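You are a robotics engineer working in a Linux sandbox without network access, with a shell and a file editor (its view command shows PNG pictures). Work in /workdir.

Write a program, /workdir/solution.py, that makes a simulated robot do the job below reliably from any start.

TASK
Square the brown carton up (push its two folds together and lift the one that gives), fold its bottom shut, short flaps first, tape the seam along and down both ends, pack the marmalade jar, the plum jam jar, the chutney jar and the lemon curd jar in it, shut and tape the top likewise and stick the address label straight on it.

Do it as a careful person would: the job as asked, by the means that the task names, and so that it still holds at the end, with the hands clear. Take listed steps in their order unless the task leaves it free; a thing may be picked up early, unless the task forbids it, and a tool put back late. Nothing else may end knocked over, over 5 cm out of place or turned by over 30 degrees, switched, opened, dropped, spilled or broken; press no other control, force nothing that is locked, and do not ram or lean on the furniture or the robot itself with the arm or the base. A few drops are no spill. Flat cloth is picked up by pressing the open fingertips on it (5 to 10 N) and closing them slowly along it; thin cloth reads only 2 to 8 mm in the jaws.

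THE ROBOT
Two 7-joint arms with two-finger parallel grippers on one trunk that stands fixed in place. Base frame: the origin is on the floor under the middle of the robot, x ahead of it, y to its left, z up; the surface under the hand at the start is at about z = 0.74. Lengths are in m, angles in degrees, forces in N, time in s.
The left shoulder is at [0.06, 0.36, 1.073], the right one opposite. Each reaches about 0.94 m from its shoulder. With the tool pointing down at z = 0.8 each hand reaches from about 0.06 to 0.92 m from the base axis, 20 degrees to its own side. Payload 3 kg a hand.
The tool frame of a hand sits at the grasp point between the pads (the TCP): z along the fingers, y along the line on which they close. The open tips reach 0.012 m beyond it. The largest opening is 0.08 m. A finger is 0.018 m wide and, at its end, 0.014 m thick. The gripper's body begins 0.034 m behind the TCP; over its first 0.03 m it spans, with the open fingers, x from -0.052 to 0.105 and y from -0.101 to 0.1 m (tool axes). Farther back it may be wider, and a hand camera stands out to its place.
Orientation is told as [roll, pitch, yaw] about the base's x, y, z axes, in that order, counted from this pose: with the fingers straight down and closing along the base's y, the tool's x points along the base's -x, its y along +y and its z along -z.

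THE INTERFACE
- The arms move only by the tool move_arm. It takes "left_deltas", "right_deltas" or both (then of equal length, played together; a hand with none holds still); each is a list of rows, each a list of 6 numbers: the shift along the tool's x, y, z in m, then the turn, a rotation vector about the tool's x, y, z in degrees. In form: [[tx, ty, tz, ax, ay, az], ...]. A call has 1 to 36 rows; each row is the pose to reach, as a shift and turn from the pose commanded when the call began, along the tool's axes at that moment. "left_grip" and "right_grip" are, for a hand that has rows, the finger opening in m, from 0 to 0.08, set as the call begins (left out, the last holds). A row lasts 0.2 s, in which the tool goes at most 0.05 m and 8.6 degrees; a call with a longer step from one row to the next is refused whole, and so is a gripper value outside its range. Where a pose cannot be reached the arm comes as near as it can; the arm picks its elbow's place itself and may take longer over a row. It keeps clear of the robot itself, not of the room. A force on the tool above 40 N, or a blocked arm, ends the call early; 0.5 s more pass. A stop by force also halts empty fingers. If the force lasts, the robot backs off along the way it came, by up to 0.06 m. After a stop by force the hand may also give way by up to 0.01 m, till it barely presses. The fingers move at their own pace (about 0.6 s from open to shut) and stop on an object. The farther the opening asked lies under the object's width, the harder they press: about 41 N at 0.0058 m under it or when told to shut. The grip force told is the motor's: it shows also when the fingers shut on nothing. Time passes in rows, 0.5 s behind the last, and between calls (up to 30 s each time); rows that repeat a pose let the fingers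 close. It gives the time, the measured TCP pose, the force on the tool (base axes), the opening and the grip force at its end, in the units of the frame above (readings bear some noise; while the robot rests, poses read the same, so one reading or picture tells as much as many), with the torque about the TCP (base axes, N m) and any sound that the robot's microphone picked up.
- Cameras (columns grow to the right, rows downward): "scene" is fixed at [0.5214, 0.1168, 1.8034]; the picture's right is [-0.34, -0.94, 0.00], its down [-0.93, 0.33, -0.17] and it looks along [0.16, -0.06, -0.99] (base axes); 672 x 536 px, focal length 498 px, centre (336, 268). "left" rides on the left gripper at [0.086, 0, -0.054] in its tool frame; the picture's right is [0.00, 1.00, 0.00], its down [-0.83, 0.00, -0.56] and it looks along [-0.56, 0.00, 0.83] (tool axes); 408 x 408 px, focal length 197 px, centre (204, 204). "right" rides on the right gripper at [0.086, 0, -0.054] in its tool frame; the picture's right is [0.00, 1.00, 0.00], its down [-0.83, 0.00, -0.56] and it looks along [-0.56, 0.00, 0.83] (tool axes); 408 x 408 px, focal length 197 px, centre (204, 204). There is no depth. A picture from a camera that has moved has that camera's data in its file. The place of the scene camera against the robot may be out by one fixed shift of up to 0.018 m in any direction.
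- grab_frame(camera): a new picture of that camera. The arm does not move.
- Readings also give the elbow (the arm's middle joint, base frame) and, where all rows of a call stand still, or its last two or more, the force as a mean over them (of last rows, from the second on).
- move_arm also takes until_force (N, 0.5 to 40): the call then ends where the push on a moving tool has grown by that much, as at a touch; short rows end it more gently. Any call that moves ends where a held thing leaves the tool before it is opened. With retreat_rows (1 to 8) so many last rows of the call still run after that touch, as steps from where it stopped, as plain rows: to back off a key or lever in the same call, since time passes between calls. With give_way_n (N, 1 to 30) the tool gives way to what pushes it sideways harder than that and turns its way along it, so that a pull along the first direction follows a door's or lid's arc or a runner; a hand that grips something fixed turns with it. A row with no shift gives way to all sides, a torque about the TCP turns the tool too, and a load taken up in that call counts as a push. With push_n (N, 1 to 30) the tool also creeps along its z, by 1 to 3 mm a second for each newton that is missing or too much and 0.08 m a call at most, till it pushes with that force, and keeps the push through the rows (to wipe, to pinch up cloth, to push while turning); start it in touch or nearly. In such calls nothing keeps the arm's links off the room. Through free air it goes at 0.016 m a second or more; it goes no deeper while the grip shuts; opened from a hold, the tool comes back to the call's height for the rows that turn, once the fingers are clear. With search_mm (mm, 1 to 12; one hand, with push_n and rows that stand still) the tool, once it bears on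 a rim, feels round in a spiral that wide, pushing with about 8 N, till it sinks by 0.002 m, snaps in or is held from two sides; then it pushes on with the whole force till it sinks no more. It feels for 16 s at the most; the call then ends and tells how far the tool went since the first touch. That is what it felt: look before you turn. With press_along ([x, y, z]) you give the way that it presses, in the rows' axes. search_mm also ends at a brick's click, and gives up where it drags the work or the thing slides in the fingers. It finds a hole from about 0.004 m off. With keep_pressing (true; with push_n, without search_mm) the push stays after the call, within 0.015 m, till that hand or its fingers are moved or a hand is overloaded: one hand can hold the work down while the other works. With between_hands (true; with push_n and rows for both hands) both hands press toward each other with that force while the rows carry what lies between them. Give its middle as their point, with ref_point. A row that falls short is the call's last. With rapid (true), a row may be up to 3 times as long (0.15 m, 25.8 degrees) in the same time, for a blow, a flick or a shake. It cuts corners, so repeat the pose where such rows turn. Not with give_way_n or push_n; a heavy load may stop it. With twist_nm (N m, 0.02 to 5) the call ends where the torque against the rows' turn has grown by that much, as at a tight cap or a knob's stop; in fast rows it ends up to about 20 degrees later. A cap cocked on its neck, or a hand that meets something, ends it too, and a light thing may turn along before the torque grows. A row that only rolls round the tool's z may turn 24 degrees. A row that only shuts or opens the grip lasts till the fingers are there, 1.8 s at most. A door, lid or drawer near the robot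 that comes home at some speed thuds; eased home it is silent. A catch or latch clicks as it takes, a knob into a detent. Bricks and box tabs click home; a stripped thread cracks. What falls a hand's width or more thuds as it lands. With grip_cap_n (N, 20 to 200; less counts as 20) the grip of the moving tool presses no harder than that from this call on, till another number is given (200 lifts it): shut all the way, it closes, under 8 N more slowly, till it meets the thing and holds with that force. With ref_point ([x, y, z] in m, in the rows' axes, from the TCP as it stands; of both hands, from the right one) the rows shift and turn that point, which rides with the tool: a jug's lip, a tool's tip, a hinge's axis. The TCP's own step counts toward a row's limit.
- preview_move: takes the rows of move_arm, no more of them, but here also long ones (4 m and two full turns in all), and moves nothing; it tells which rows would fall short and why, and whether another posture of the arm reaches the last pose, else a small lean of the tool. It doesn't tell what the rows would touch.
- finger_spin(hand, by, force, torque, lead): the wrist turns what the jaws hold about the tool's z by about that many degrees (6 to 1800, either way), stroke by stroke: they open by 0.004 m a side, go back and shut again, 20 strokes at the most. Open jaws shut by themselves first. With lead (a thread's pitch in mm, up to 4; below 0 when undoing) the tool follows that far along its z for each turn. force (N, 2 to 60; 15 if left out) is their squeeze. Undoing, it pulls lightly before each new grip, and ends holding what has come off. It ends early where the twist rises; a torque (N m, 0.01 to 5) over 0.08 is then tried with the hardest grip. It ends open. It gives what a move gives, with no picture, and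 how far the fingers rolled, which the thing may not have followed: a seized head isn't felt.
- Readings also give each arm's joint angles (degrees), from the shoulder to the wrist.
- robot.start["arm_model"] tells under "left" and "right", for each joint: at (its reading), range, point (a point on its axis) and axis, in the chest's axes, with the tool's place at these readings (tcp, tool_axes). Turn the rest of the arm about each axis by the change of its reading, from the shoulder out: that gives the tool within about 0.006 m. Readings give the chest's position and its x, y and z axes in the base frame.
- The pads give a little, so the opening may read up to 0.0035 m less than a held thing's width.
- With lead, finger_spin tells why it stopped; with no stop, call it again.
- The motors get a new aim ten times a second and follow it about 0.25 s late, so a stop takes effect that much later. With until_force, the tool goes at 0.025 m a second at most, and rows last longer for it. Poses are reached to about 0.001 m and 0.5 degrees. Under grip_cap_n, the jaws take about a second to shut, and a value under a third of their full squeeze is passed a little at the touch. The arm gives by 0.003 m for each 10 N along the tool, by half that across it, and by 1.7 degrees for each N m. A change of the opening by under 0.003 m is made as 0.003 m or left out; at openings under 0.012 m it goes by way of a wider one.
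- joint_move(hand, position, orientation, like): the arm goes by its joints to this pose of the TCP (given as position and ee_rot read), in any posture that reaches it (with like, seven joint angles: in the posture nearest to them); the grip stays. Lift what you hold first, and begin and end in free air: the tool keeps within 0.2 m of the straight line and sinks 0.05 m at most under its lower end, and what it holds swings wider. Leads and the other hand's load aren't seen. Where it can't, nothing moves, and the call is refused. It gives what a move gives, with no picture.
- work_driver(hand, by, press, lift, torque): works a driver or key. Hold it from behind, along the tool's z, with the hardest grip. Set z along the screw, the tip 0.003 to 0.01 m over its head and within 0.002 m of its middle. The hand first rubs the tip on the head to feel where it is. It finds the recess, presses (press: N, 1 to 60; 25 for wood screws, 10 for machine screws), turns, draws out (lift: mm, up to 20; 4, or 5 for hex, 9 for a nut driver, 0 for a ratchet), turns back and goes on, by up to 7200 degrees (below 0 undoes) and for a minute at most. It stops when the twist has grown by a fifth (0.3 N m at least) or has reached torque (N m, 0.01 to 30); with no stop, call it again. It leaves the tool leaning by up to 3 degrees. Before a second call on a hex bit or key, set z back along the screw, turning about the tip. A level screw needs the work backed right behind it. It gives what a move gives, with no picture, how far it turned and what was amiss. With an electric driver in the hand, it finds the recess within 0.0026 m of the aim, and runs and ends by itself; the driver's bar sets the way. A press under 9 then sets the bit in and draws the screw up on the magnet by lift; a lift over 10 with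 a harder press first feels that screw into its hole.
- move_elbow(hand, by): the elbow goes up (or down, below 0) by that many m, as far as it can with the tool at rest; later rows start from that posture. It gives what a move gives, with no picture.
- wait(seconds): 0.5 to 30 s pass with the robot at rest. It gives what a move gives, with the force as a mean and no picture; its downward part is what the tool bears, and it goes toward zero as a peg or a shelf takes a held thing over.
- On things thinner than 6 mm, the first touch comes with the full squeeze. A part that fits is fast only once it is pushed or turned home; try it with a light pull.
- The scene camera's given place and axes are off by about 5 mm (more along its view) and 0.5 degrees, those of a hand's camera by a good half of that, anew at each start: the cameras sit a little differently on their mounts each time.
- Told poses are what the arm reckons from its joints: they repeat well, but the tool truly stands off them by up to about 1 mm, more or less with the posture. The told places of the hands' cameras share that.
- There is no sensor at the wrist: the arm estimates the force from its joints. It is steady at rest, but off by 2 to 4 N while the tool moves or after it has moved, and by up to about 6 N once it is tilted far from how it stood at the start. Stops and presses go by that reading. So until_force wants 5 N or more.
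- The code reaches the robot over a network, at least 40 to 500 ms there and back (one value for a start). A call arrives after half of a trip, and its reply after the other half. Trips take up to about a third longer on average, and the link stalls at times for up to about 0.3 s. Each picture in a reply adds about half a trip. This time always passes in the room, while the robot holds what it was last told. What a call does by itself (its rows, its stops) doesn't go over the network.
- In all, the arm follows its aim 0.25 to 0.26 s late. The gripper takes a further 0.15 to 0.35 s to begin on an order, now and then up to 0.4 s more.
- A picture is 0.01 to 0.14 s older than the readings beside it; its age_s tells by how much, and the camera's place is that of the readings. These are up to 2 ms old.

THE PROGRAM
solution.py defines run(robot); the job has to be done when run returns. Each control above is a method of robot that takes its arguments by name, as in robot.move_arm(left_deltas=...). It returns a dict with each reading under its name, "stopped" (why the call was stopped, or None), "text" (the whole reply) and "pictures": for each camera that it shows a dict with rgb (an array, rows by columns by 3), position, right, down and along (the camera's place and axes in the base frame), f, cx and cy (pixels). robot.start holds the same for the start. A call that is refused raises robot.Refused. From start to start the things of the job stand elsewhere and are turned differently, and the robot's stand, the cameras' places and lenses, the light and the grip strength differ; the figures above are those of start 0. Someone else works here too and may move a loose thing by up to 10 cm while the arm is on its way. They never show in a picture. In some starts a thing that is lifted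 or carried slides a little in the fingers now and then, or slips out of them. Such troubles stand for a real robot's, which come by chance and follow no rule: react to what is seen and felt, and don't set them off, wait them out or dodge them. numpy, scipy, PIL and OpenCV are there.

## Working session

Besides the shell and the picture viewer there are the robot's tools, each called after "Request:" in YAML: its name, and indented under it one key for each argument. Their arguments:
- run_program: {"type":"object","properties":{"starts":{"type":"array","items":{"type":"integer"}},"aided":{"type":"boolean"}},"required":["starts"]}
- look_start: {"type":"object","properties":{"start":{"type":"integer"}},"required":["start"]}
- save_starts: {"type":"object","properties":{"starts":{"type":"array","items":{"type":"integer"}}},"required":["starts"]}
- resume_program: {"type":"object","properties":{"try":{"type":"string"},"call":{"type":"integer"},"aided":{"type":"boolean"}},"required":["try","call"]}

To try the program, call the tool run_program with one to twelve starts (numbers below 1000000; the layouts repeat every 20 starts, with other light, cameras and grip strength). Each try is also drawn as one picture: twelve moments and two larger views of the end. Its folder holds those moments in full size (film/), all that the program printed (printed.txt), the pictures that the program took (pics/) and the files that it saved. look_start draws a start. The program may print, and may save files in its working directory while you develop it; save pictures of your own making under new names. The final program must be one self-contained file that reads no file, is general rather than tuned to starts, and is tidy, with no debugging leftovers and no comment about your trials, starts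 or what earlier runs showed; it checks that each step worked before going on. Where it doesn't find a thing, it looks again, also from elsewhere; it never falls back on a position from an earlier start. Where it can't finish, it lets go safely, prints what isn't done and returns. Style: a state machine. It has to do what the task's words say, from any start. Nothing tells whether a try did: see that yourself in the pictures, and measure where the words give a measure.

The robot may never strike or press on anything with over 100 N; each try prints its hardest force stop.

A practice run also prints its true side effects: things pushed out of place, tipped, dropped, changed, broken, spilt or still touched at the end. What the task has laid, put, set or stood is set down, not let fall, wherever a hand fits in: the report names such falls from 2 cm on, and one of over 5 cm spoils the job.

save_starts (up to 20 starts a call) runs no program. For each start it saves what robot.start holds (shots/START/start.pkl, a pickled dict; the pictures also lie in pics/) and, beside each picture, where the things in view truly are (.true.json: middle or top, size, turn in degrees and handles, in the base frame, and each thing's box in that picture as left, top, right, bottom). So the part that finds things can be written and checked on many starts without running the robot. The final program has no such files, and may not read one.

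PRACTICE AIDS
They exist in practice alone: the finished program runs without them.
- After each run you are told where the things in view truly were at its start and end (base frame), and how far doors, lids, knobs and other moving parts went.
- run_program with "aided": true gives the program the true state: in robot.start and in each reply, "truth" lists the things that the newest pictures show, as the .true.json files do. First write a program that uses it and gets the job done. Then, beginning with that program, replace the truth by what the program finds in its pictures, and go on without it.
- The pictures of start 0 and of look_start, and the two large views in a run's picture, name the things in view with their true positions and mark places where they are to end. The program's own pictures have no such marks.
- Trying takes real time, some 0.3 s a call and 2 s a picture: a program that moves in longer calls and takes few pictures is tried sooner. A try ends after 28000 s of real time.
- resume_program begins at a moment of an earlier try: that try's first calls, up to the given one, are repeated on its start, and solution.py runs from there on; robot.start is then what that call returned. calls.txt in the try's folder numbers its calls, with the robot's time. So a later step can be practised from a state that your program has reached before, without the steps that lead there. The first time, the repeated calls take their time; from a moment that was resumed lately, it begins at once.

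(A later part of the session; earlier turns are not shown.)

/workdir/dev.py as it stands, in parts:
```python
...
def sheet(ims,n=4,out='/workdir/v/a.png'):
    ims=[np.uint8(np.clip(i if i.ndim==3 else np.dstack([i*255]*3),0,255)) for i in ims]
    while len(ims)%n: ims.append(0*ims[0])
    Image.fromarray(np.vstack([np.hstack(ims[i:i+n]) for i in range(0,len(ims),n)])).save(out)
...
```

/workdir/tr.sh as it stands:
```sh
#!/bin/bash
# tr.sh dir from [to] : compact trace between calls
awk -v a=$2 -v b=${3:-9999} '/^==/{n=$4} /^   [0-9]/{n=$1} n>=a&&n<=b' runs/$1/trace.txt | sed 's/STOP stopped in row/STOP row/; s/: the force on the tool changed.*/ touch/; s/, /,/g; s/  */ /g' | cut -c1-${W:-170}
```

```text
truly, at the end (base frame, m): brown carton middle [0.539, -0.262, 0.792], turned -118.0 degrees; address label middle [0.498, -0.238, 0.845], turned 153.0 degrees; red tape gun middle [0.457, -0.536, 0.769], turned -12.0 degrees; red tray middle [0.394, 0.124, 0.746], turned -7.0 degrees; label feeder middle [0.588, 0.063, 0.777], turned -97.0 degrees; brown carton right top flap middle [0.438, -0.288, 0.839], turned to 90.0 degrees (shut 90.0, open 0.0); brown carton right wall middle [0.421, -0.322, 0.792], turned to 88.9 degrees (shut 90.0, open 0.0); brown carton front top flap middle [0.505, -0.244, 0.843], turned to 90.3 degrees (shut 90.0, open 0.0); brown carton left top flap middle [0.503, -0.167, 0.839], turned to 90.0 degrees (shut 90.0, open 0.0); brown carton left wall middle [0.52, -0.133, 0.792], turned to 88.9 degrees (shut 90.0, open 0.0); brown carton back top flap middle [0.436, -0.211, 0.843], turned to 90.3 degrees (shut 90.0, open 0.0)
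truly, parts that move: brown carton back wall turns from 90 (shut) to 0 (open) degrees: 178 at the start, 77.2 to 178 on the way, 91.1 at the end; brown carton back bottom flap turns from 90 (shut) to 0 (open) degrees: 0 at the start, -12.3 to 90.5 on the way, 90 at the end; brown carton back top flap turns from 90 (shut) to 0 (open) degrees: 0 at the start, -128.7 to 90.3 on the way, 90.3 at the end; brown carton front bottom flap turns from 90 (shut) to 0 (open) degrees: 0 at the start, -0.7 to 90.5 on the way, 90 at the end; brown carton left wall turns from 90 (shut) to 0 (open) degrees: 2 at the start, 2 to 102.8 on the way, 88.9 at the end; brown carton left bottom flap turns from 90 (shut) to 0 (open) degrees: 0 at the start, 0 to 158.1 on the way, 89.7 at the end; brown carton front top flap turns from 90 (shut) to 0 (open) degrees: 0 at the start, -130.6 to 90.3 on the way, 90.3 at the end; brown carton left top flap turns from 90 (shut) to 0 (open) degrees: 0 at the start, -131.5 to 118.7 on the way, 90 at the end
shut_top: stopped in row 4 (left hand): the force on the tool passed its limit at 49 N (the readings are from after the stop); the commanded pose is now the measured one
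The carton is packed, taped and labelled.

start 212: the program ran to its end; ended at 794 s after 382 calls; force stops 0; side effects: none; picture: runs/075_start212/film.png
truly, at the start (base frame, m): marmalade jar middle [0.355, 0.095, 0.771], turned -118.0 degrees; brown carton inside top [0.354, -0.201, 0.818], turned -84.0 degrees; plum jam jar middle [0.333, 0.016, 0.771], turned -109.0 degrees; chutney jar middle [0.434, 0.073, 0.771], turned -100.0 degrees; lemon curd jar middle [0.412, -0.006, 0.771], turned -91.0 degrees; address label middle [0.559, 0.031, 0.815], turned -90.0 degrees; brown carton back top flap middle [0.502, -0.336, 0.751], turned to 0.0 degrees (shut 90.0, open 0.0); brown carton front top flap middle [0.487, -0.187, 0.742], turned to 0.0 degrees (shut 90.0, open 0.0); brown carton left top flap middle [0.48, -0.157, 0.748], turned to 0.0 degrees (shut 90.0, open 0.0); brown carton back wall middle [0.414, -0.345, 0.751], turned to 178.0 degrees (shut 90.0, open 0.0); brown carton left wall middle [0.395, -0.166, 0.748], turned to 2.0 degrees (shut 90.0, open 0.0); brown carton back bottom flap middle [0.326, -0.354, 0.751], turned to 0.0 degrees (shut 90.0, open 0.0); brown carton front bottom flap middle [0.31, -0.205, 0.742], turned to 0.0 degrees (shut 90.0, open 0.0); brown carton left bottom flap middle [0.311, -0.175, 0.748], turned to 0.0 degrees (shut 90.0, open 0.0); red tape gun middle [0.442, -0.523, 0.769], turned 14.0 degrees; label feeder middle [0.585, 0.031, 0.777], turned -90.0 degrees
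truly, at the end (base frame, m): brown carton middle [0.541, -0.271, 0.792], turned -125.0 degrees; address label middle [0.505, -0.241, 0.845], turned 146.0 degrees; red tape gun middle [0.447, -0.518, 0.769], turned 16.0 degrees; label feeder middle [0.584, 0.031, 0.777], turned -90.0 degrees; brown carton right top flap middle [0.437, -0.284, 0.839], turned to 90.0 degrees (shut 90.0, open 0.0); red tray middle [0.383, 0.045, 0.746], turned -106.0 degrees; brown carton right wall middle [0.416, -0.315, 0.792], turned to 88.8 degrees (shut 90.0, open 0.0); brown carton front top flap middle [0.51, -0.249, 0.843], turned to 90.3 degrees (shut 90.0, open 0.0); brown carton left top flap middle [0.517, -0.172, 0.839], turned to 90.0 degrees (shut 90.0, open 0.0); brown carton back top flap middle [0.445, -0.207, 0.843], turned to 90.3 degrees (shut 90.0, open 0.0); brown carton left wall middle [0.539, -0.141, 0.792], turned to 88.8 degrees (shut 90.0, open 0.0)
truly, parts that move: brown carton back top flap turns from 90 (shut) to 0 (open) degrees: 0 at the start, -128.5 to 90.3 on the way, 90.3 at the end; brown carton front top flap turns from 90 (shut) to 0 (open) degrees: 0 at the start, -132 to 90.3 on the way, 90.3 at the end; brown carton left top flap turns from 90 (shut) to 0 (open) degrees: 0 at the start, -131.9 to 118.7 on the way, 90 at the end; brown carton back wall turns from 90 (shut) to 0 (open) degrees: 178 at the start, 77.2 to 178 on the way, 91.2 at the end; brown carton left wall turns from 90 (shut) to 0 (open) degrees: 2 at the start, 2 to 102.8 on the way, 88.8 at the end; brown carton back bottom flap turns from 90 (shut) to 0 (open) degrees: 0 at the start, -14.8 to 90.5 on the way, 90 at the end; brown carton front bottom flap turns from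 90 (shut) to 0 (open) degrees: 0 at the start, -0.9 to 90.5 on the way, 90 at the end; brown carton left bottom flap turns from 90 (shut) to 0 (open) degrees: 0 at the start, 0 to 156.8 on the way, 89.7 at the end
The carton is packed, taped and labelled.

start 210: the program ran to its end; ended at 818 s after 394 calls; force stops 0; side effects: none; picture: runs/075_start210/film.png
truly, at the start (base frame, m): brown carton middle [0.467, -0.167, 0.742], turned -109.0 degrees; marmalade jar middle [0.33, 0.054, 0.771], turned -16.0 degrees; brown carton inside top [0.425, -0.153, 0.818], turned -109.0 degrees; plum jam jar middle [0.412, 0.049, 0.771], turned -7.0 degrees; chutney jar middle [0.335, 0.136, 0.771], turned 2.0 degrees; lemon curd jar middle [0.417, 0.131, 0.771], turned 11.0 degrees; address label middle [0.534, 0.095, 0.815], turned -87.0 degrees; brown carton back wall middle [0.418, -0.309, 0.751], turned to 178.0 degrees (shut 90.0, open 0.0); brown carton left wall middle [0.477, -0.139, 0.748], turned to 2.0 degrees (shut 90.0, open 0.0); label feeder middle [0.56, 0.096, 0.777], turned -87.0 degrees; brown carton back top flap middle [0.502, -0.338, 0.751], turned to 0.0 degrees (shut 90.0, open 0.0); brown carton front top flap middle [0.551, -0.196, 0.742], turned to 0.0 degrees (shut 90.0, open 0.0); brown carton left top flap middle [0.557, -0.167, 0.748], turned to 0.0 degrees (shut 90.0, open 0.0); brown carton back bottom flap middle [0.334, -0.28, 0.751], turned to 0.0 degrees (shut 90.0, open 0.0); brown carton front bottom flap middle [0.383, -0.138, 0.742], turned to 0.0 degrees (shut 90.0, open 0.0); brown carton left bottom flap middle [0.397, -0.111, 0.748], turned to 0.0 degrees (shut 90.0, open 0.0)
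truly, at the end (base frame, m): brown carton middle [0.538, -0.266, 0.792], turned -120.0 degrees; address label middle [0.496, -0.248, 0.845], turned 151.0 degrees; red tape gun middle [0.448, -0.535, 0.769], turned 17.0 degrees; label feeder middle [0.56, 0.096, 0.777], turned -87.0 degrees; red tray middle [0.374, 0.092, 0.746], turned -4.0 degrees; brown carton right top flap middle [0.436, -0.289, 0.839], turned to 90.0 degrees (shut 90.0, open 0.0); brown carton right wall middle [0.418, -0.322, 0.792], turned to 88.8 degrees (shut 90.0, open 0.0); brown carton front top flap middle [0.505, -0.248, 0.843], turned to 90.3 degrees (shut 90.0, open 0.0); brown carton left top flap middle [0.505, -0.17, 0.839], turned to 90.0 degrees (shut 90.0, open 0.0); yellow tea towel middle [0.588, -0.787, 0.768], its own corners [[0.585, -0.83, 0.741], [0.556, -0.908, 0.741], [0.638, -0.792, 0.741], [0.634, -0.652, 0.741]], 19% lying open; brown carton left wall middle [0.523, -0.137, 0.792], turned to 88.8 degrees (shut 90.0, open 0.0); brown carton back top flap middle [0.436, -0.212, 0.843], turned to 90.3 degrees (shut 90.0, open 0.0)
truly, parts that move: brown carton back wall turns from 90 (shut) to 0 (open) degrees: 178 at the start, 77.3 to 178 on the way, 91.2 at the end; brown carton left wall turns from 90 (shut) to 0 (open) degrees: 2 at the start, 2 to 102.7 on the way, 88.8 at the end; brown carton back top flap turns from 90 (shut) to 0 (open) degrees: 0 at the start, -128 to 90.3 on the way, 90.3 at the end; brown carton front top flap turns from 90 (shut) to 0 (open) degrees: 0 at the start, -134.2 to 90.3 on the way, 90.3 at the end; brown carton left top flap turns from 90 (shut) to 0 (open) degrees: 0 at the start, -132 to 118.7 on the way, 90 at the end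; brown carton back bottom flap turns from 90 (shut) to 0 (open) degrees: 0 at the start, -14.1 to 90.6 on the way, 90 at the end; brown carton front bottom flap turns from 90 (shut) to 0 (open) degrees: 0 at the start, -0.8 to 90.6 on the way, 90 at the end; brown carton left bottom flap turns from 90 (shut) to 0 (open) degrees: 0 at the start, 0 to 162.8 on the way, 89.7 at the end
pack: stopped in row 5 (left hand): the held thing left the tool; the commanded pose is now the measured one
The carton is packed, taped and labelled.

start 216: the program ran to its end; ended at 775 s after 376 calls; force stops 0; side effects: none; picture: runs/075_start216/film.png
truly, at the start (base frame, m): marmalade jar middle [0.336, 0.057, 0.771], turned -100.0 degrees; brown carton inside top [0.407, -0.221, 0.818], turned -76.0 degrees; plum jam jar middle [0.339, -0.025, 0.771], turned -91.0 degrees; chutney jar middle [0.418, 0.06, 0.771], turned -82.0 degrees; lemon curd jar middle [0.421, -0.022, 0.771], turned -73.0 degrees; address label middle [0.54, -0.004, 0.815], turned -97.0 degrees; brown carton back top flap middle [0.572, -0.335, 0.751], turned to 0.0 degrees (shut 90.0, open 0.0); brown carton right top flap middle [0.575, -0.365, 0.744], turned to -0.0 degrees (shut 90.0, open 0.0); brown carton back wall middle [0.486, -0.356, 0.751], turned to 178.0 degrees (shut 90.0, open 0.0); brown carton right wall middle [0.493, -0.385, 0.744], turned to 2.0 degrees (shut 90.0, open 0.0); carton leaflet middle [0.798, -0.32, 0.873], turned -91.0 degrees; brown carton front top flap middle [0.537, -0.189, 0.742], turned to 0.0 degrees (shut 90.0, open 0.0); brown carton left top flap middle [0.526, -0.161, 0.748], turned to 0.0 degrees (shut 90.0, open 0.0);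 brown carton back bottom flap middle [0.399, -0.377, 0.751], turned to 0.0 degrees (shut 90.0, open 0.0); brown carton right bottom flap middle [0.41, -0.405, 0.744], turned to -0.0 degrees (shut 90.0, open 0.0); brown carton left wall middle [0.443, -0.181, 0.748], turned to 2.0 degrees (shut 90.0, open 0.0)
truly, at the end (base frame, m): brown carton middle [0.547, -0.273, 0.792], turned -125.0 degrees; address label middle [0.51, -0.244, 0.845], turned 146.0 degrees; red tape gun middle [0.426, -0.644, 0.769], turned 14.0 degrees; brown carton right top flap middle [0.443, -0.286, 0.839], turned to 90.0 degrees (shut 90.0, open 0.0); label feeder middle [0.566, -0.007, 0.777], turned -97.0 degrees; red tray middle [0.378, 0.017, 0.746], turned -88.0 degrees; brown carton right wall middle [0.422, -0.318, 0.792], turned to 88.9 degrees (shut 90.0, open 0.0); brown carton front top flap middle [0.516, -0.251, 0.843], turned to 90.3 degrees (shut 90.0, open 0.0); orange t-shirt middle [0.458, 0.414, 0.772], its own corners (two of the hem, then the upper outer ends) [[0.371, 0.407, 0.742], [0.444, 0.419, 0.741], [0.504, 0.316, 0.741], [0.4, 0.49, 0.741]], the middle of its top edge [0.546, 0.391, 0.742], 21% lying open; brown carton left top flap middle [0.523, -0.174, 0.839], turned to 90.0 degrees (shut 90.0, open 0.0); brown carton back top flap middle [0.451, -0.209, 0.843], turned to 90.3 degrees (shut 90.0, open 0.0); brown carton left wall middle [0.544, -0.142, 0.792], turned to 88.9 degrees (shut 90.0, open 0.0)
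truly, parts that move: brown carton back top flap turns from 90 (shut) to 0 (open) degrees: 0 at the start, -129.5 to 90.3 on the way, 90.3 at the end; brown carton right top flap turns from 90 (shut) to 0 (open) degrees: -0 at the start, -129.9 to 117 on the way, 90 at the end; brown carton back wall turns from 90 (shut) to 0 (open) degrees: 178 at the start, 77.5 to 178 on the way, 91.1 at the end; brown carton right wall turns from 90 (shut) to 0 (open) degrees: 2 at the start, 2 to 102.5 on the way, 88.9 at the end; brown carton front top flap turns from 90 (shut) to 0 (open) degrees: 0 at the start, -128.2 to 90.3 on the way, 90.3 at the end; brown carton left top flap turns from 90 (shut) to 0 (open) degrees: 0 at the start, -132.5 to 118.7 on the way, 90 at the end; brown carton back bottom flap turns from 90 (shut) to 0 (open) degrees: 0 at the start, -11.9 to 90.3 on the way, 90 at the end; brown carton right bottom flap turns from 90 (shut) to 0 (open) degrees: -0 at the start, -0 to 163.1 on the way, 89.7 at the end
The carton is packed, taped and labelled.

start 207: the program ran to its end; ended at 860 s after 422 calls; force stops 1, the hardest at 40 N; side effects: none; picture: runs/075_start207/film.png
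truly, at the start (base frame, m): marmalade jar middle [0.457, 0.124, 0.771], turned 157.0 degrees; brown carton inside top [0.476, -0.231, 0.818], turned -73.0 degrees; plum jam jar middle [0.376, 0.139, 0.771], turned 166.0 degrees; chutney jar middle [0.442, 0.044, 0.771], turned 175.0 degrees; lemon curd jar middle [0.361, 0.059, 0.771], turned -176.0 degrees; address label middle [0.598, 0.05, 0.815], turned -78.0 degrees; brown carton left wall middle [0.51, -0.189, 0.748], turned to 2.0 degrees (shut 90.0, open 0.0); brown carton left top flap middle [0.591, -0.164, 0.748], turned to 0.0 degrees (shut 90.0, open 0.0); brown carton front top flap middle [0.604, -0.192, 0.742], turned to 0.0 degrees (shut 90.0, open 0.0); brown carton left bottom flap middle [0.429, -0.214, 0.748], turned to 0.0 degrees (shut 90.0, open 0.0); brown carton front bottom flap middle [0.434, -0.244, 0.742], turned to 0.0 degrees (shut 90.0, open 0.0); brown carton back wall middle [0.563, -0.361, 0.751], turned to 178.0 degrees (shut 90.0, open 0.0); brown carton back top flap middle [0.648, -0.335, 0.751], turned to 0.0 degrees (shut 90.0, open 0.0); brown carton back bottom flap middle [0.478, -0.387, 0.751], turned to 0.0 degrees (shut 90.0, open 0.0); carton leaflet middle [0.826, -0.201, 0.873], turned -93.0 degrees; label feeder middle [0.623, 0.055, 0.777], turned -78.0 degrees
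truly, at the end (base frame, m): brown carton middle [0.547, -0.256, 0.792], turned -122.0 degrees; address label middle [0.506, -0.23, 0.845], turned 148.0 degrees; red tape gun middle [0.488, -0.617, 0.769], turned 15.0 degrees; red tray middle [0.409, 0.092, 0.746], turned 169.0 degrees; label feeder middle [0.623, 0.056, 0.777], turned -78.0 degrees; brown carton right top flap middle [0.445, -0.274, 0.839], turned to 90.0 degrees (shut 90.0, open 0.0); brown carton right wall middle [0.425, -0.307, 0.792], turned to 88.9 degrees (shut 90.0, open 0.0); brown carton front top flap middle [0.515, -0.235, 0.843], turned to 90.3 degrees (shut 90.0, open 0.0); brown carton left top flap middle [0.518, -0.158, 0.839], turned to 90.0 degrees (shut 90.0, open 0.0); brown carton left wall middle [0.538, -0.125, 0.792], turned to 88.9 degrees (shut 90.0, open 0.0); brown carton back top flap middle [0.448, -0.197, 0.843], turned to 90.3 degrees (shut 90.0, open 0.0); brown carton back wall middle [0.416, -0.176, 0.792], turned to 91.1 degrees (shut 90.0, open 0.0)
truly, parts that move: brown carton left wall turns from 90 (shut) to 0 (open) degrees: 2 at the start, 2 to 103 on the way, 88.9 at the end; brown carton left top flap turns from 90 (shut) to 0 (open) degrees: 0 at the start, -132.1 to 118.7 on the way, 90 at the end; brown carton front top flap turns from 90 (shut) to 0 (open) degrees: 0 at the start, -132 to 90.3 on the way, 90.3 at the end; brown carton left bottom flap turns from 90 (shut) to 0 (open) degrees: 0 at the start, 0 to 164.3 on the way, 89.7 at the end; brown carton front bottom flap turns from 90 (shut) to 0 (open) degrees: 0 at the start, -0.8 to 90.3 on the way, 90 at the end; brown carton back wall turns from 90 (shut) to 0 (open) degrees: 178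 at the start, 77 to 178 on the way, 91.1 at the end; brown carton back top flap turns from 90 (shut) to 0 (open) degrees: 0 at the start, -129.2 to 90.3 on the way, 90.3 at the end; brown carton back bottom flap turns from 90 (shut) to 0 (open) degrees: 0 at the start, -17.8 to 90.3 on the way, 90 at the end
stand: stopped in row 18 (left hand): the force on the tool passed its limit at 40 N (the readings are from after the stop); the commanded pose is now the measured one
The carton is packed, taped and labelled.
```

```bash
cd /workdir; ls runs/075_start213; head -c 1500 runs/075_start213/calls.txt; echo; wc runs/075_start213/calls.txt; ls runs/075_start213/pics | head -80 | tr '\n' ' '
```

```text
calls.txt
film
film.png
pics
printed.txt
solution.py
1 2.4 s move_arm
2 2.8 s grab_frame
3 5.6 s move_arm
4 6.1 s grab_frame
5 20.3 s move_arm
6 20.8 s grab_frame
7 21.4 s grab_frame
8 26.6 s move_arm
9 28.2 s move_arm
10 29.7 s move_arm
11 32.3 s move_arm
12 34.1 s move_arm
13 38.7 s move_arm
14 40.9 s move_arm
15 43.8 s move_arm
16 44.2 s grab_frame
17 44.8 s grab_frame
18 53.1 s move_arm
19 53.5 s grab_frame
20 54.1 s grab_frame
21 58.5 s move_arm
22 60.4 s move_arm
23 63.5 s move_arm
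24 71.8 s move_arm
25 75.2 s move_arm
26 77.5 s move_arm
27 83.3 s move_arm
28 83.8 s grab_frame
29 84.5 s grab_frame
30 92.2 s move_arm
31 93.3 s move_arm
32 94.5 s move_arm
33 96.0 s move_arm
34 97.8 s move_arm
35 99.0 s move_arm
36 100.3 s move_arm
37 102.0 s move_arm
38 103.2 s move_arm
39 108.0 s move_arm
40 110.3 s joint_move
41 112.4 s joint_move
42 116.6 s move_arm
43 117.0 s grab_frame
44 117.7 s grab_frame
45 127.2 s move_arm
46 128.9 s move_arm
47 130.5 s move_arm
48 133.2 s move_arm
49 137.8 s move_arm
50 141.4 s move_arm
51 143.0 s move_arm
52 147.1 s move_arm
53 149.4 s joint_move
54 153.6 s move_arm
55 154.1 s grab_frame
56 154.7 s grab_frame
57 160.6 s move_arm
58 162.5 s move_arm
59 167.3 s move_arm
60 169.8 s move_arm
61 171.5 s move_arm
62 174.8 s move_arm
63 175.2 s grab_frame
64 175.9 s grab_frame
65 183.1 s move_arm
66 184.6 s move_arm
67 188.0 s move_arm
68 189.9 s move_arm
69 191.5 s move_arm
70 195.3 s move_arm
71 195.8 s grab_frame
72 196.5 s grab_frame
73 202.7 s move_arm
74 204.0 s move_arm
75 205.8 s move_arm
76 207
 217  868 4474 runs/075_start213/calls.txt
000_left.json 000_left.png 000_right.json 000_right.png 000_scene.json 000_scene.png 002_left.json 002_left.png 005_right.json 005_right.png 008_left.json 008_left.png 009_right.json 009_right.png 022_left.json 022_left.png 023_right.json 023_right.png 026_left.json 026_left.png 027_right.json 027_right.png 040_left.json 040_left.png 041_right.json 041_right.png 060_left.json 060_left.png 061_right.json 061_right.png 075_left.json 075_left.png 076_right.json 076_right.png 085_left.json 085_left.png 086_right.json 086_right.png 095_left.json 095_left.png 096_right.json 096_right.png 104_right.json 104_right.png 116_left.json 116_left.png 117_right.json 117_right.png 125_right.json 125_right.png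 132_left.json 132_left.png 135_left.json 135_left.png 147_left.json 147_left.png 159_left.json 159_left.png 165_left.json 165_left.png 169_left.json 169_left.png 180_left.json 180_left.png 
```

View /workdir/runs/075_start213/film.png

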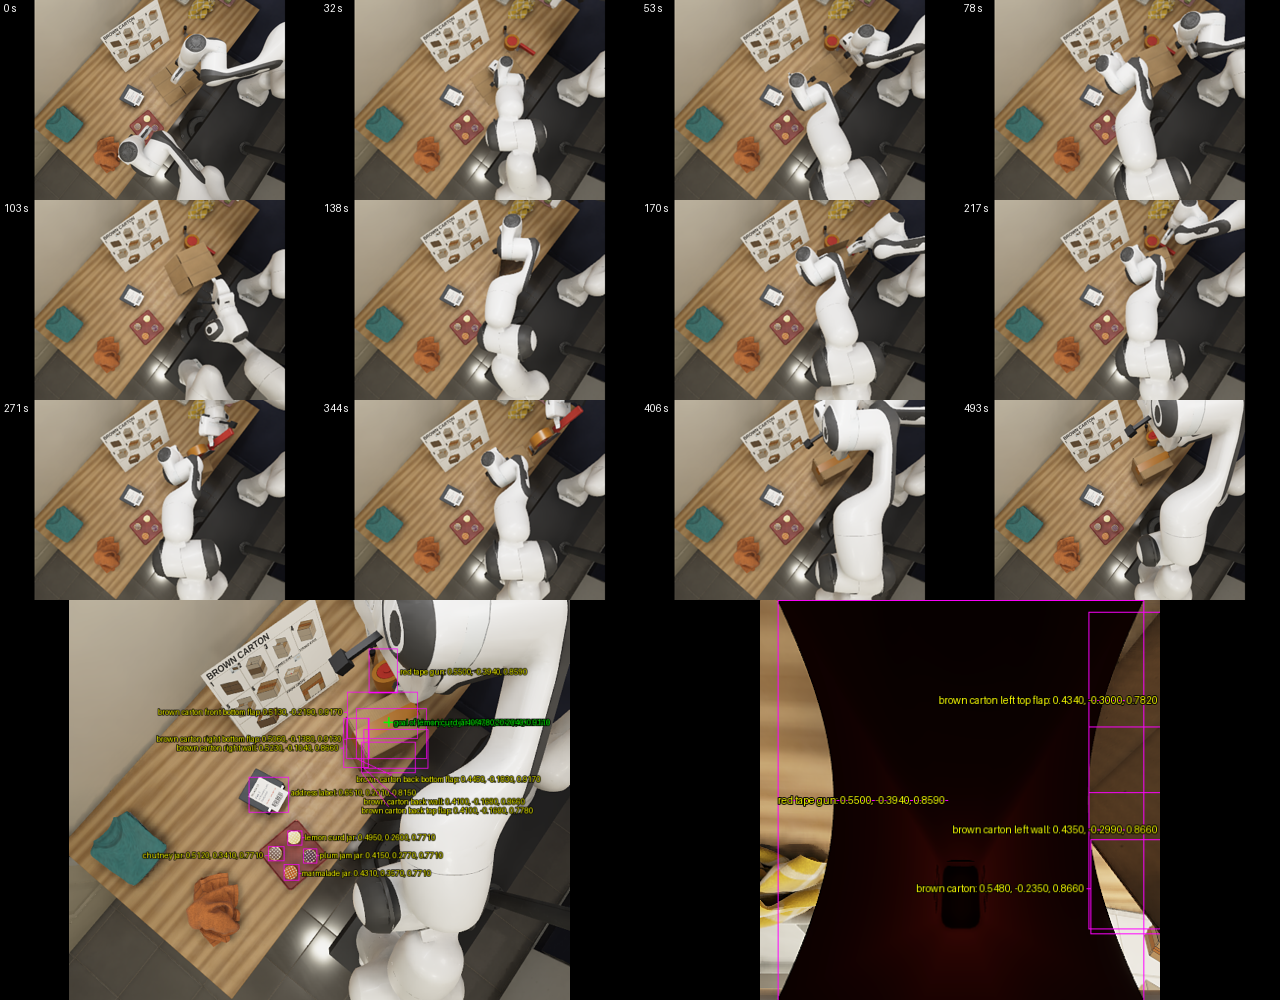

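```bash
cd /workdir; cat layouts.py | head -30; ls t*.py; for f in t7.py t8.py; do echo "--- $f"; cat $f | head -30; done; ls runs/075_start217/pics | grep png | tr '\n' ' '; cat runs/075_start217/printed.txt
```

```text
from dev import *
GUNS=[(.72,-.525,5),(.546,-.497,6),(.469,-.616,16),(.551,-.565,8),(.561,-.637,-9),(.54,-.528,3),(.44,-.535,10),(.474,-.618,13),(.49,-.523,-12),(.438,-.577,8),(.443,-.534,17),(.452,-.537,-14),(.442,-.523,14),(.552,-.395,1),(.502,-.515,2),(.44,-.535,10),(.418,-.649,12),(.461,-.624,6),(.431,-.522,12),(.477,-.566,-1)]
def rundir(n): return '/workdir/runs/%s_start%d'%('053' if n<10 else '054',100+n)
def truth(n):
    T=things(n)
    for e in records(rundir(n)): T.update(e['truth'])
    t=T['brown carton inside']; p=Place(*t['top'][:2],t['yaw']).shifted(.075,.045)
    if 'brown carton' in T: p=Place(*T['brown carton']['centre'][:2],t['yaw']).shifted(.075,0)
    P=lambda k:Place(*T[k]['centre'][:2],T[k]['yaw']) if k in T else None
    return dict(flat=p,gun=Place(*GUNS[n]),tray=P('red tray'),feeder=P('label feeder'),label=P('address label'),leaflet=P('carton leaflet'),jars=[P(k+' jar') for k in('marmalade','plum jam','chutney','lemon curd')])
def pictures(d):
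    L=records(d); out=[]; cal={}
    for e in L:
        h=e['cam']; s=shot(e['file']); r=e['reading']
        tool=(vec(*r[h+'_position']),Rotation.from_euler('xyz',r[h+'_ee_rot'],degrees=True).as_matrix()@DOWNWARD)
        if h not in cal: cal[h]=calibration(s,tool)
        p=Picture(s,tool,r[h+'_finger_gap'],*cal[h]); p.log=e; out.append(p)
    return out
def first(d,h):
    P=pictures(d); s=shot(d+'/pics/000_'+h); e=[p for p in P if p.log['cam']==h][0]; r=e.log['reading']
    tool=(vec(*r[h+'_position']),Rotation.from_euler('xyz',r[h+'_ee_rot'],degrees=True).as_matrix()@DOWNWARD)
    return Picture(s,toolof(s),.08,*calibration(shot(e.log['file']),tool))
if __name__=='__main__':
    for n in range(20):
        t=truth(n); print('%2d'%n,*['%s %s'%(k[:4],'%.2f %5.2f %4.0f |'%(p.x,p.y,p.yaw) if p else ' '*15+' |') for k,p in t.items() if k not in('jars','label')])
t1.py
t10.py
t11.py
t12.py
t13.py
t2.py
t3.py
t4.py
t5.py
t6.py
t7.py
t8.py
t9.py
--- t7.py
import col,kin,numpy as np
from col import arm,dist,ARM,deg
import dev; from job import *
def fk(h,q): return ARM[h].fk(np.radians(q))
def near(A,B):
    D=np.linalg.norm(A[:,None,:3]-B[None,:,:3],axis=2)-A[:,None,3]-B[None,:,3]; i,j=np.unravel_index(D.argmin(),D.shape); return round(D.min(),3),A[i].round(2),B[j].round(2)
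def family(h,pose,q0,n=9):
    out=[]
    for d in np.linspace(-60,60,n):
        q=np.radians(q0).copy(); q[0]+=math.radians(d); q[2]-=math.radians(d)
        q,e=ARM[h].ik(pose[0],pose[1],q,center=0)
        if e<.002: out.append(q)
    return out
if __name__=='__main__':
    ql,qr=[47,22,9,121,-68,18,88],[11,16,3,139,6,29,-143]
    for h,q in(('left',ql),('right',qr)): x,R,Pp,A=fk(h,q); print(h,x.round(3),'elbow',Pp[3].round(2),'wrist',Pp[4].round(2))
    print(near(arm('left',np.radians(ql),0),arm('right',np.radians(qr),.08)))
    c=Carton(Place(.479,-.2158,-119),True,True,90)
    for sh in(0,-.03):
      for a in(-6,45):
        L=moved(folding_long(c,a)[0],c.place.u*sh); R=holding_short(c,-.017)
        FL=family('left',L,ql,3); FR=family('right',R,qr,5)
        print(sh,a,[deg(q)[:5:2] for q in FR])
        for q in FL: print('   ',deg(q),[float(near(arm('left',q,0),arm('right',r,.08))[0]) for r in FR])
--- t8.py
from t7 import *
ql,qr=[47,22,9,121,-68,18,88],[11,16,3,139,6,29,-143]
for pl in (Place(.479,-.2158,-119),Place(.46,-.23,-124),Place(.5,-.2,-110),Place(.6,-.1,-115)):
  c=Carton(pl,True,True,90)
  for lean,sh in((6,0),(14,0),(14,-.02),(20,0)):
    o=[]
    for a in(-6,20,45):
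        L=moved(folding_long(c,a)[0],c.place.u*sh); R=c.place.at(0,.046,c.rim-.017),leaning(-c.place.w,lean,c.place.w)
        FL=family('left',L,ql,3); FR=family('right',R,qr,5)
        o.append(min(float(near(arm('left',q,0),arm('right',r,.08))[0]) for r in FR for q in FL))
    print(pl.x,lean,sh,o)
000_left.png 000_right.png 000_scene.png 002_left.png 004_right.png 007_left.png 008_right.png 020_left.png 022_right.png 025_left.png 026_right.png 037_left.png 038_right.png 053_left.png 054_right.png 063_left.png 064_right.png 073_left.png 074_right.png 082_right.png 090_left.png 093_left.png 105_left.png 118_left.png 124_left.png 128_left.png 139_left.png 150_left.png 151_right.png 161_left.png 162_right.png 175_left.png 176_right.png 188_left.png 189_right.png 195_left.png 196_right.png 203_left.png 204_right.png 207_left.png 221_left.png 222_right.png 226_left.png 240_left.png 241_right.png 244_left.png 258_left.png 259_right.png 262_left.png 278_left.png 279_right.png 281_left.png 282_right.png 291_left.png 292_right.png 310_right.png 316_left.png 320_left.png 322_left.png 332_left.png 343_left.png 344_right.png 361_right.png 367_left.png 370_left.png 381_left.png 392_left.png 398_left.png 417_left.png 418_right.png 425_right.png 431_left.png 434_left.png 436_left.png 447_left.png 457_left.png 458_right.png 462_left.png 469_right.png 491_left.png 492_right.png lay_tape: the carton is not under the left hand
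The carton is packed, taped and labelled.
```

```bash
cd /workdir; cat > sh.py <<'E'
import sys
from dev import *
d=sys.argv[1]; ims=[np.array(Image.open('/workdir/runs/%s/pics/%s.png'%(d,n)).convert('RGB')) for n in sys.argv[2:]]
sheet(ims,min(4,len(ims)))
E
python3 sh.py 075_start217 291_left 292_right 310_right 316_left 320_left 322_left 332_left 343_left 344_right 361_right 367_left 370_left; sed -n '75,100p;270,345p' runs/075_start217/calls.txt | awk '{printf "%s:%s%s ",$1,$2,substr($4,1,1)}'
```

```text
75:173.6m 76:177.6m 77:182.8m 78:184.7m 79:187.9m 80:191.0m 81:192.8m 82:194.3m 83:194.4g 84:199.0m 85:200.2m 86:201.4m 87:203.1m 88:204.5m 89:212.3m 90:220.1m 91:221.9m 92:225.7m 93:225.8g 94:228.8m 95:229.8m 96:231.2m 97:232.6m 98:234.1m 99:234.2g 100:237.2m 270:569.9m 271:571.1m 272:575.1m 273:577.4m 274:579.8m 275:579.9g 276:583.5m 277:584.9m 278:585.0g 279:586.7m 280:586.8g 281:587.9m 282:589.1m 283:593.1m 284:597.3m 285:598.7m 286:601.9m 287:604.9m 288:606.7m 289:608.1m 290:608.2g 291:612.0m 292:613.4m 293:615.8m 294:617.8m 295:619.6m 296:621.3m 297:622.7m 298:623.7j 299:626.3m 300:626.4g 301:626.6g 302:631.1m 303:632.4m 304:633.5m 305:634.4m 306:636.3m 307:637.5m 308:639.1m 309:640.6m 310:642.4m 311:645.8m 312:648.0m 313:649.4m 314:651.0m 315:652.4m 316:657.2m 317:657.4g 318:658.9m 319:660.1m 320:664.1m 321:666.4m 322:668.0m 323:668.1g 324:671.8m 325:673.0m 326:673.1g 327:674.2m 328:676.0m 329:680.0m 330:684.4m 331:686.2m 332:689.4m 333:692.2m 334:694.0m 335:695.4m 336:695.5g 337:699.5m 338:700.9m 339:702.1m 340:703.8m 341:705.2m 342:713.0m 343:721.0m 344:722.8m 345:726.6m 
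```

View /workdir/v/a.png

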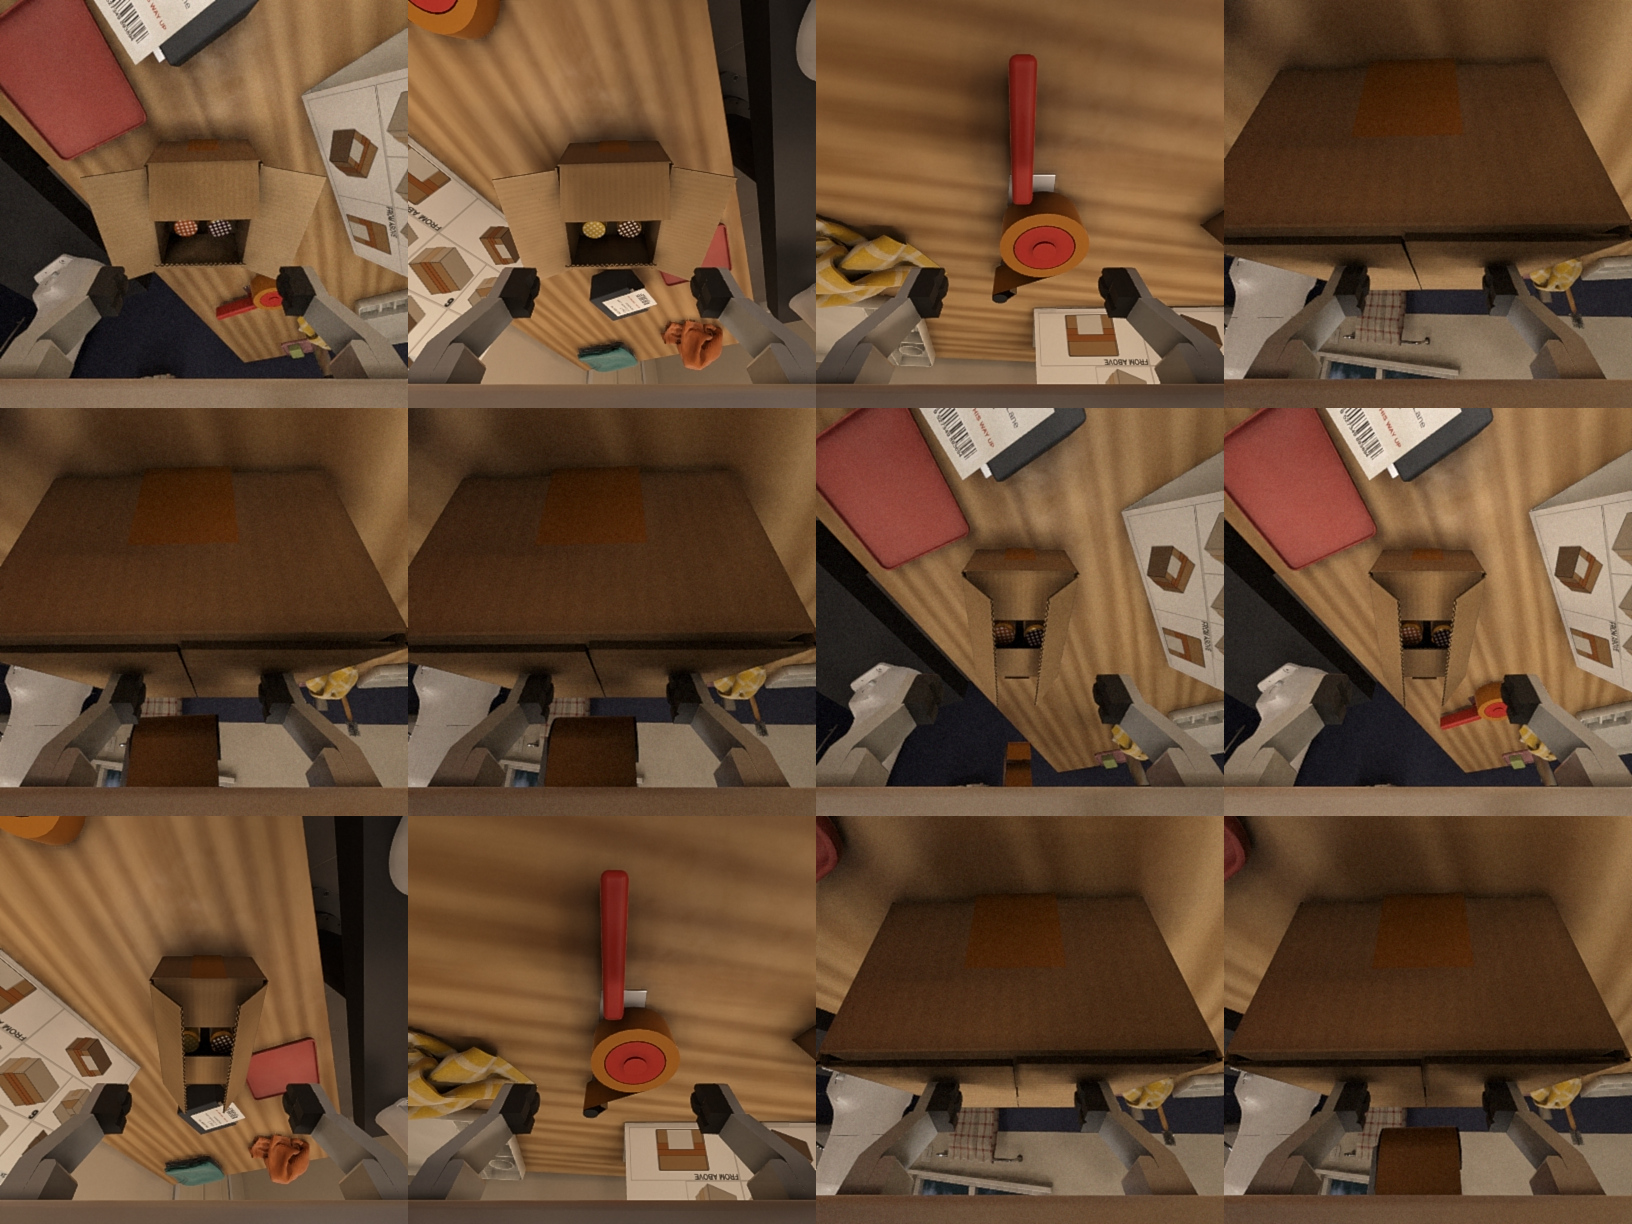

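```bash
cd /workdir; python3 sh.py 075_start217 381_left 392_left 398_left 417_left 431_left 434_left 447_left 491_left; python3 an.py 067_start23; n=$(grep -n "== shut_top" runs/067_start23/trace.txt | head -1 | awk '{print $4}'); W=190 ./tr.sh 067_start23 $((n-3)) $((n+22))
```

```text
067_start23
   minq 0.10
   shut_top@281 stopped in row 3 (left hand): the force on the tool passed its limit at 45 N
 231 t574.7 m L [0.532,-0.112,0.988] F[-0.1,0.8,-1.8] g0.0798 q[6,29,40,102,2,50,13] R [0.408,-0.345,0.988] F[-1.7,-0.2,1.2] g0.0798 q[13,-34,-18,167,13,39,15] 
== inspect call 231 t575
 232 t578.0 m L [0.527,-0.123,1.033] F[0.7,0.1,-1.5] g0.0798 q[7,32,49,91,-26,68,-56] R [0.414,-0.335,1.034] F[0.4,-0.2,-1.8] g0.0798 q[25,-34,-21,155,-14,58,-48] 
 . recognise (0.4702 -0.2288 -117.1) standing sealed skew 90 flaps [-64,-64,72,68] q0.117
 true {'bottom_c': [0.4705,-0.2295,0.746],'bottom': [None,None,90,90],'top_c': [0.47,-0.2295,0.843],'yaw': -118.6,'top': [-68,-67,55,56],'skew': 87} 2.4s
== shut_top call 234 t578
 235 t585.5 m L [0.325,-0.153,0.979] F[0.9,-0.2,0.1] g0.0000 q[29,7,35,132,-54,26,81] R [0.511,-0.249,0.965] F[-0.6,-1.7,1.2] g0.0798 q[55,2,-44,132,13,61,-151] 
 236 t587.0 m L [0.323,-0.154,0.859] F[0.0,0.4,-0.5] g0.0000 q[36,24,26,127,-84,25,107] R [0.51,-0.249,0.914] F[1.5,-2.4,-0.7] g0.0798 q[53,9,-42,133,20,55,-157] 
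 237 t589.0 m R [0.514,-0.25,0.831] F[5.9,-2.1,8.8] g0.0800 q[49,22,-37,133,33,48,-167] 
 238 t592.3 m L [0.428,-0.207,0.892] F[-3.0,1.4,0.0] g0.0000 q[35,31,23,112,-95,27,109] 
 239 t594.9 m R [0.511,-0.248,0.944] F[-0.8,-0.7,-1.2] g0.0798 q[55,5,-44,132,16,59,-153] 
 240 t596.9 m R [0.597,-0.343,0.859] F[0.7,-3.1,0.6] g0.0000 q[34,38,-41,105,35,79,-177] 
 241 t600.4 m R [0.492,-0.289,0.893] F[2.6,-4.5,0.6] g0.0000 q[41,25,-42,120,32,85,-173] 
 242 t602.3 m L [0.444,-0.216,0.862] F[-3.7,1.0,5.2] g0.0000 q[36,37,22,107,-98,27,111] R [0.477,-0.281,0.862] F[2.6,-4.5,4.3] g0.0000 q[42,27,-41,124,34,81,-174] 
 243 t603.9 m R [0.477,-0.28,0.859] F[1.8,-4.7,11.6] g0.0000 q[42,27,-40,123,34,80,-175] 
 244 t606.0 m L [0.406,-0.195,0.954] F[-0.1,-0.4,-1.0] g0.0000 q[32,21,27,118,-80,27,97] 
 245 t609.8 m L [0.471,-0.144,0.905] F[0.7,2.1,-0.7] g0.0600 q[-16,61,70,110,-44,42,-48] 
 246 t612.3 m L [0.506,-0.162,0.867] F[-1.4,-0.8,2.2] g0.0603 q[-10,67,66,100,-46,44,-51] 
 247 t614.0 m L [0.506,-0.162,0.859] F[-3.4,0.9,15.4] g0.0600 q[-10,68,65,100,-46,43,-51] 
 248 t615.8 m R [0.476,-0.28,0.886] F[1.5,-5.1,-2.6] g0.0000 q[42,23,-41,124,32,82,-172] 
 249 t617.5 m R [0.42,-0.387,1.005] F[1.8,-1.8,1.1] g0.0000 q[39,-2,-50,130,10,92,-166] 
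== take_gun call 249 t618
 250 t622.5 m R [0.504,-0.59,0.91] F[-0.2,-0.7,1.1] g0.0800 q[15,9,-42,137,11,37,-44] 
 . locate (0.5520 -0.5628 9.5) q0.55 0.2s
 252 t625.5 m R [0.507,-0.588,0.8] F[-1.0,-1.2,1.0] g0.0600 q[7,27,-30,134,32,25,-59] 
 253 t627.0 m R [0.508,-0.588,0.769] F[-1.5,-1.0,2.3] g0.0600 q[3,31,-25,133,35,22,-62] 
 254 t630.2 m R [0.508,-0.588,0.769] F[-0.6,-0.4,0.5] g0.0220 q[3,31,-25,133,36,22,-62] 
 255 t632.8 m R [0.507,-0.588,0.88] F[0.0,-0.9,-1.4] g0.0220 q[14,14,-40,137,17,33,-48] 
 256 t634.9 m R [0.507,-0.588,1.07] F[-1.9,-1.0,-2.2] g0.0220 q[19,-11,-44,128,-9,60,-30] 
== lay_tape call 256 t635
 . held (0.4702 -0.2288 -117.1) standing sealed skew 90 flaps [24,24,90,90] [0.465,-0.2305,0.843]
```

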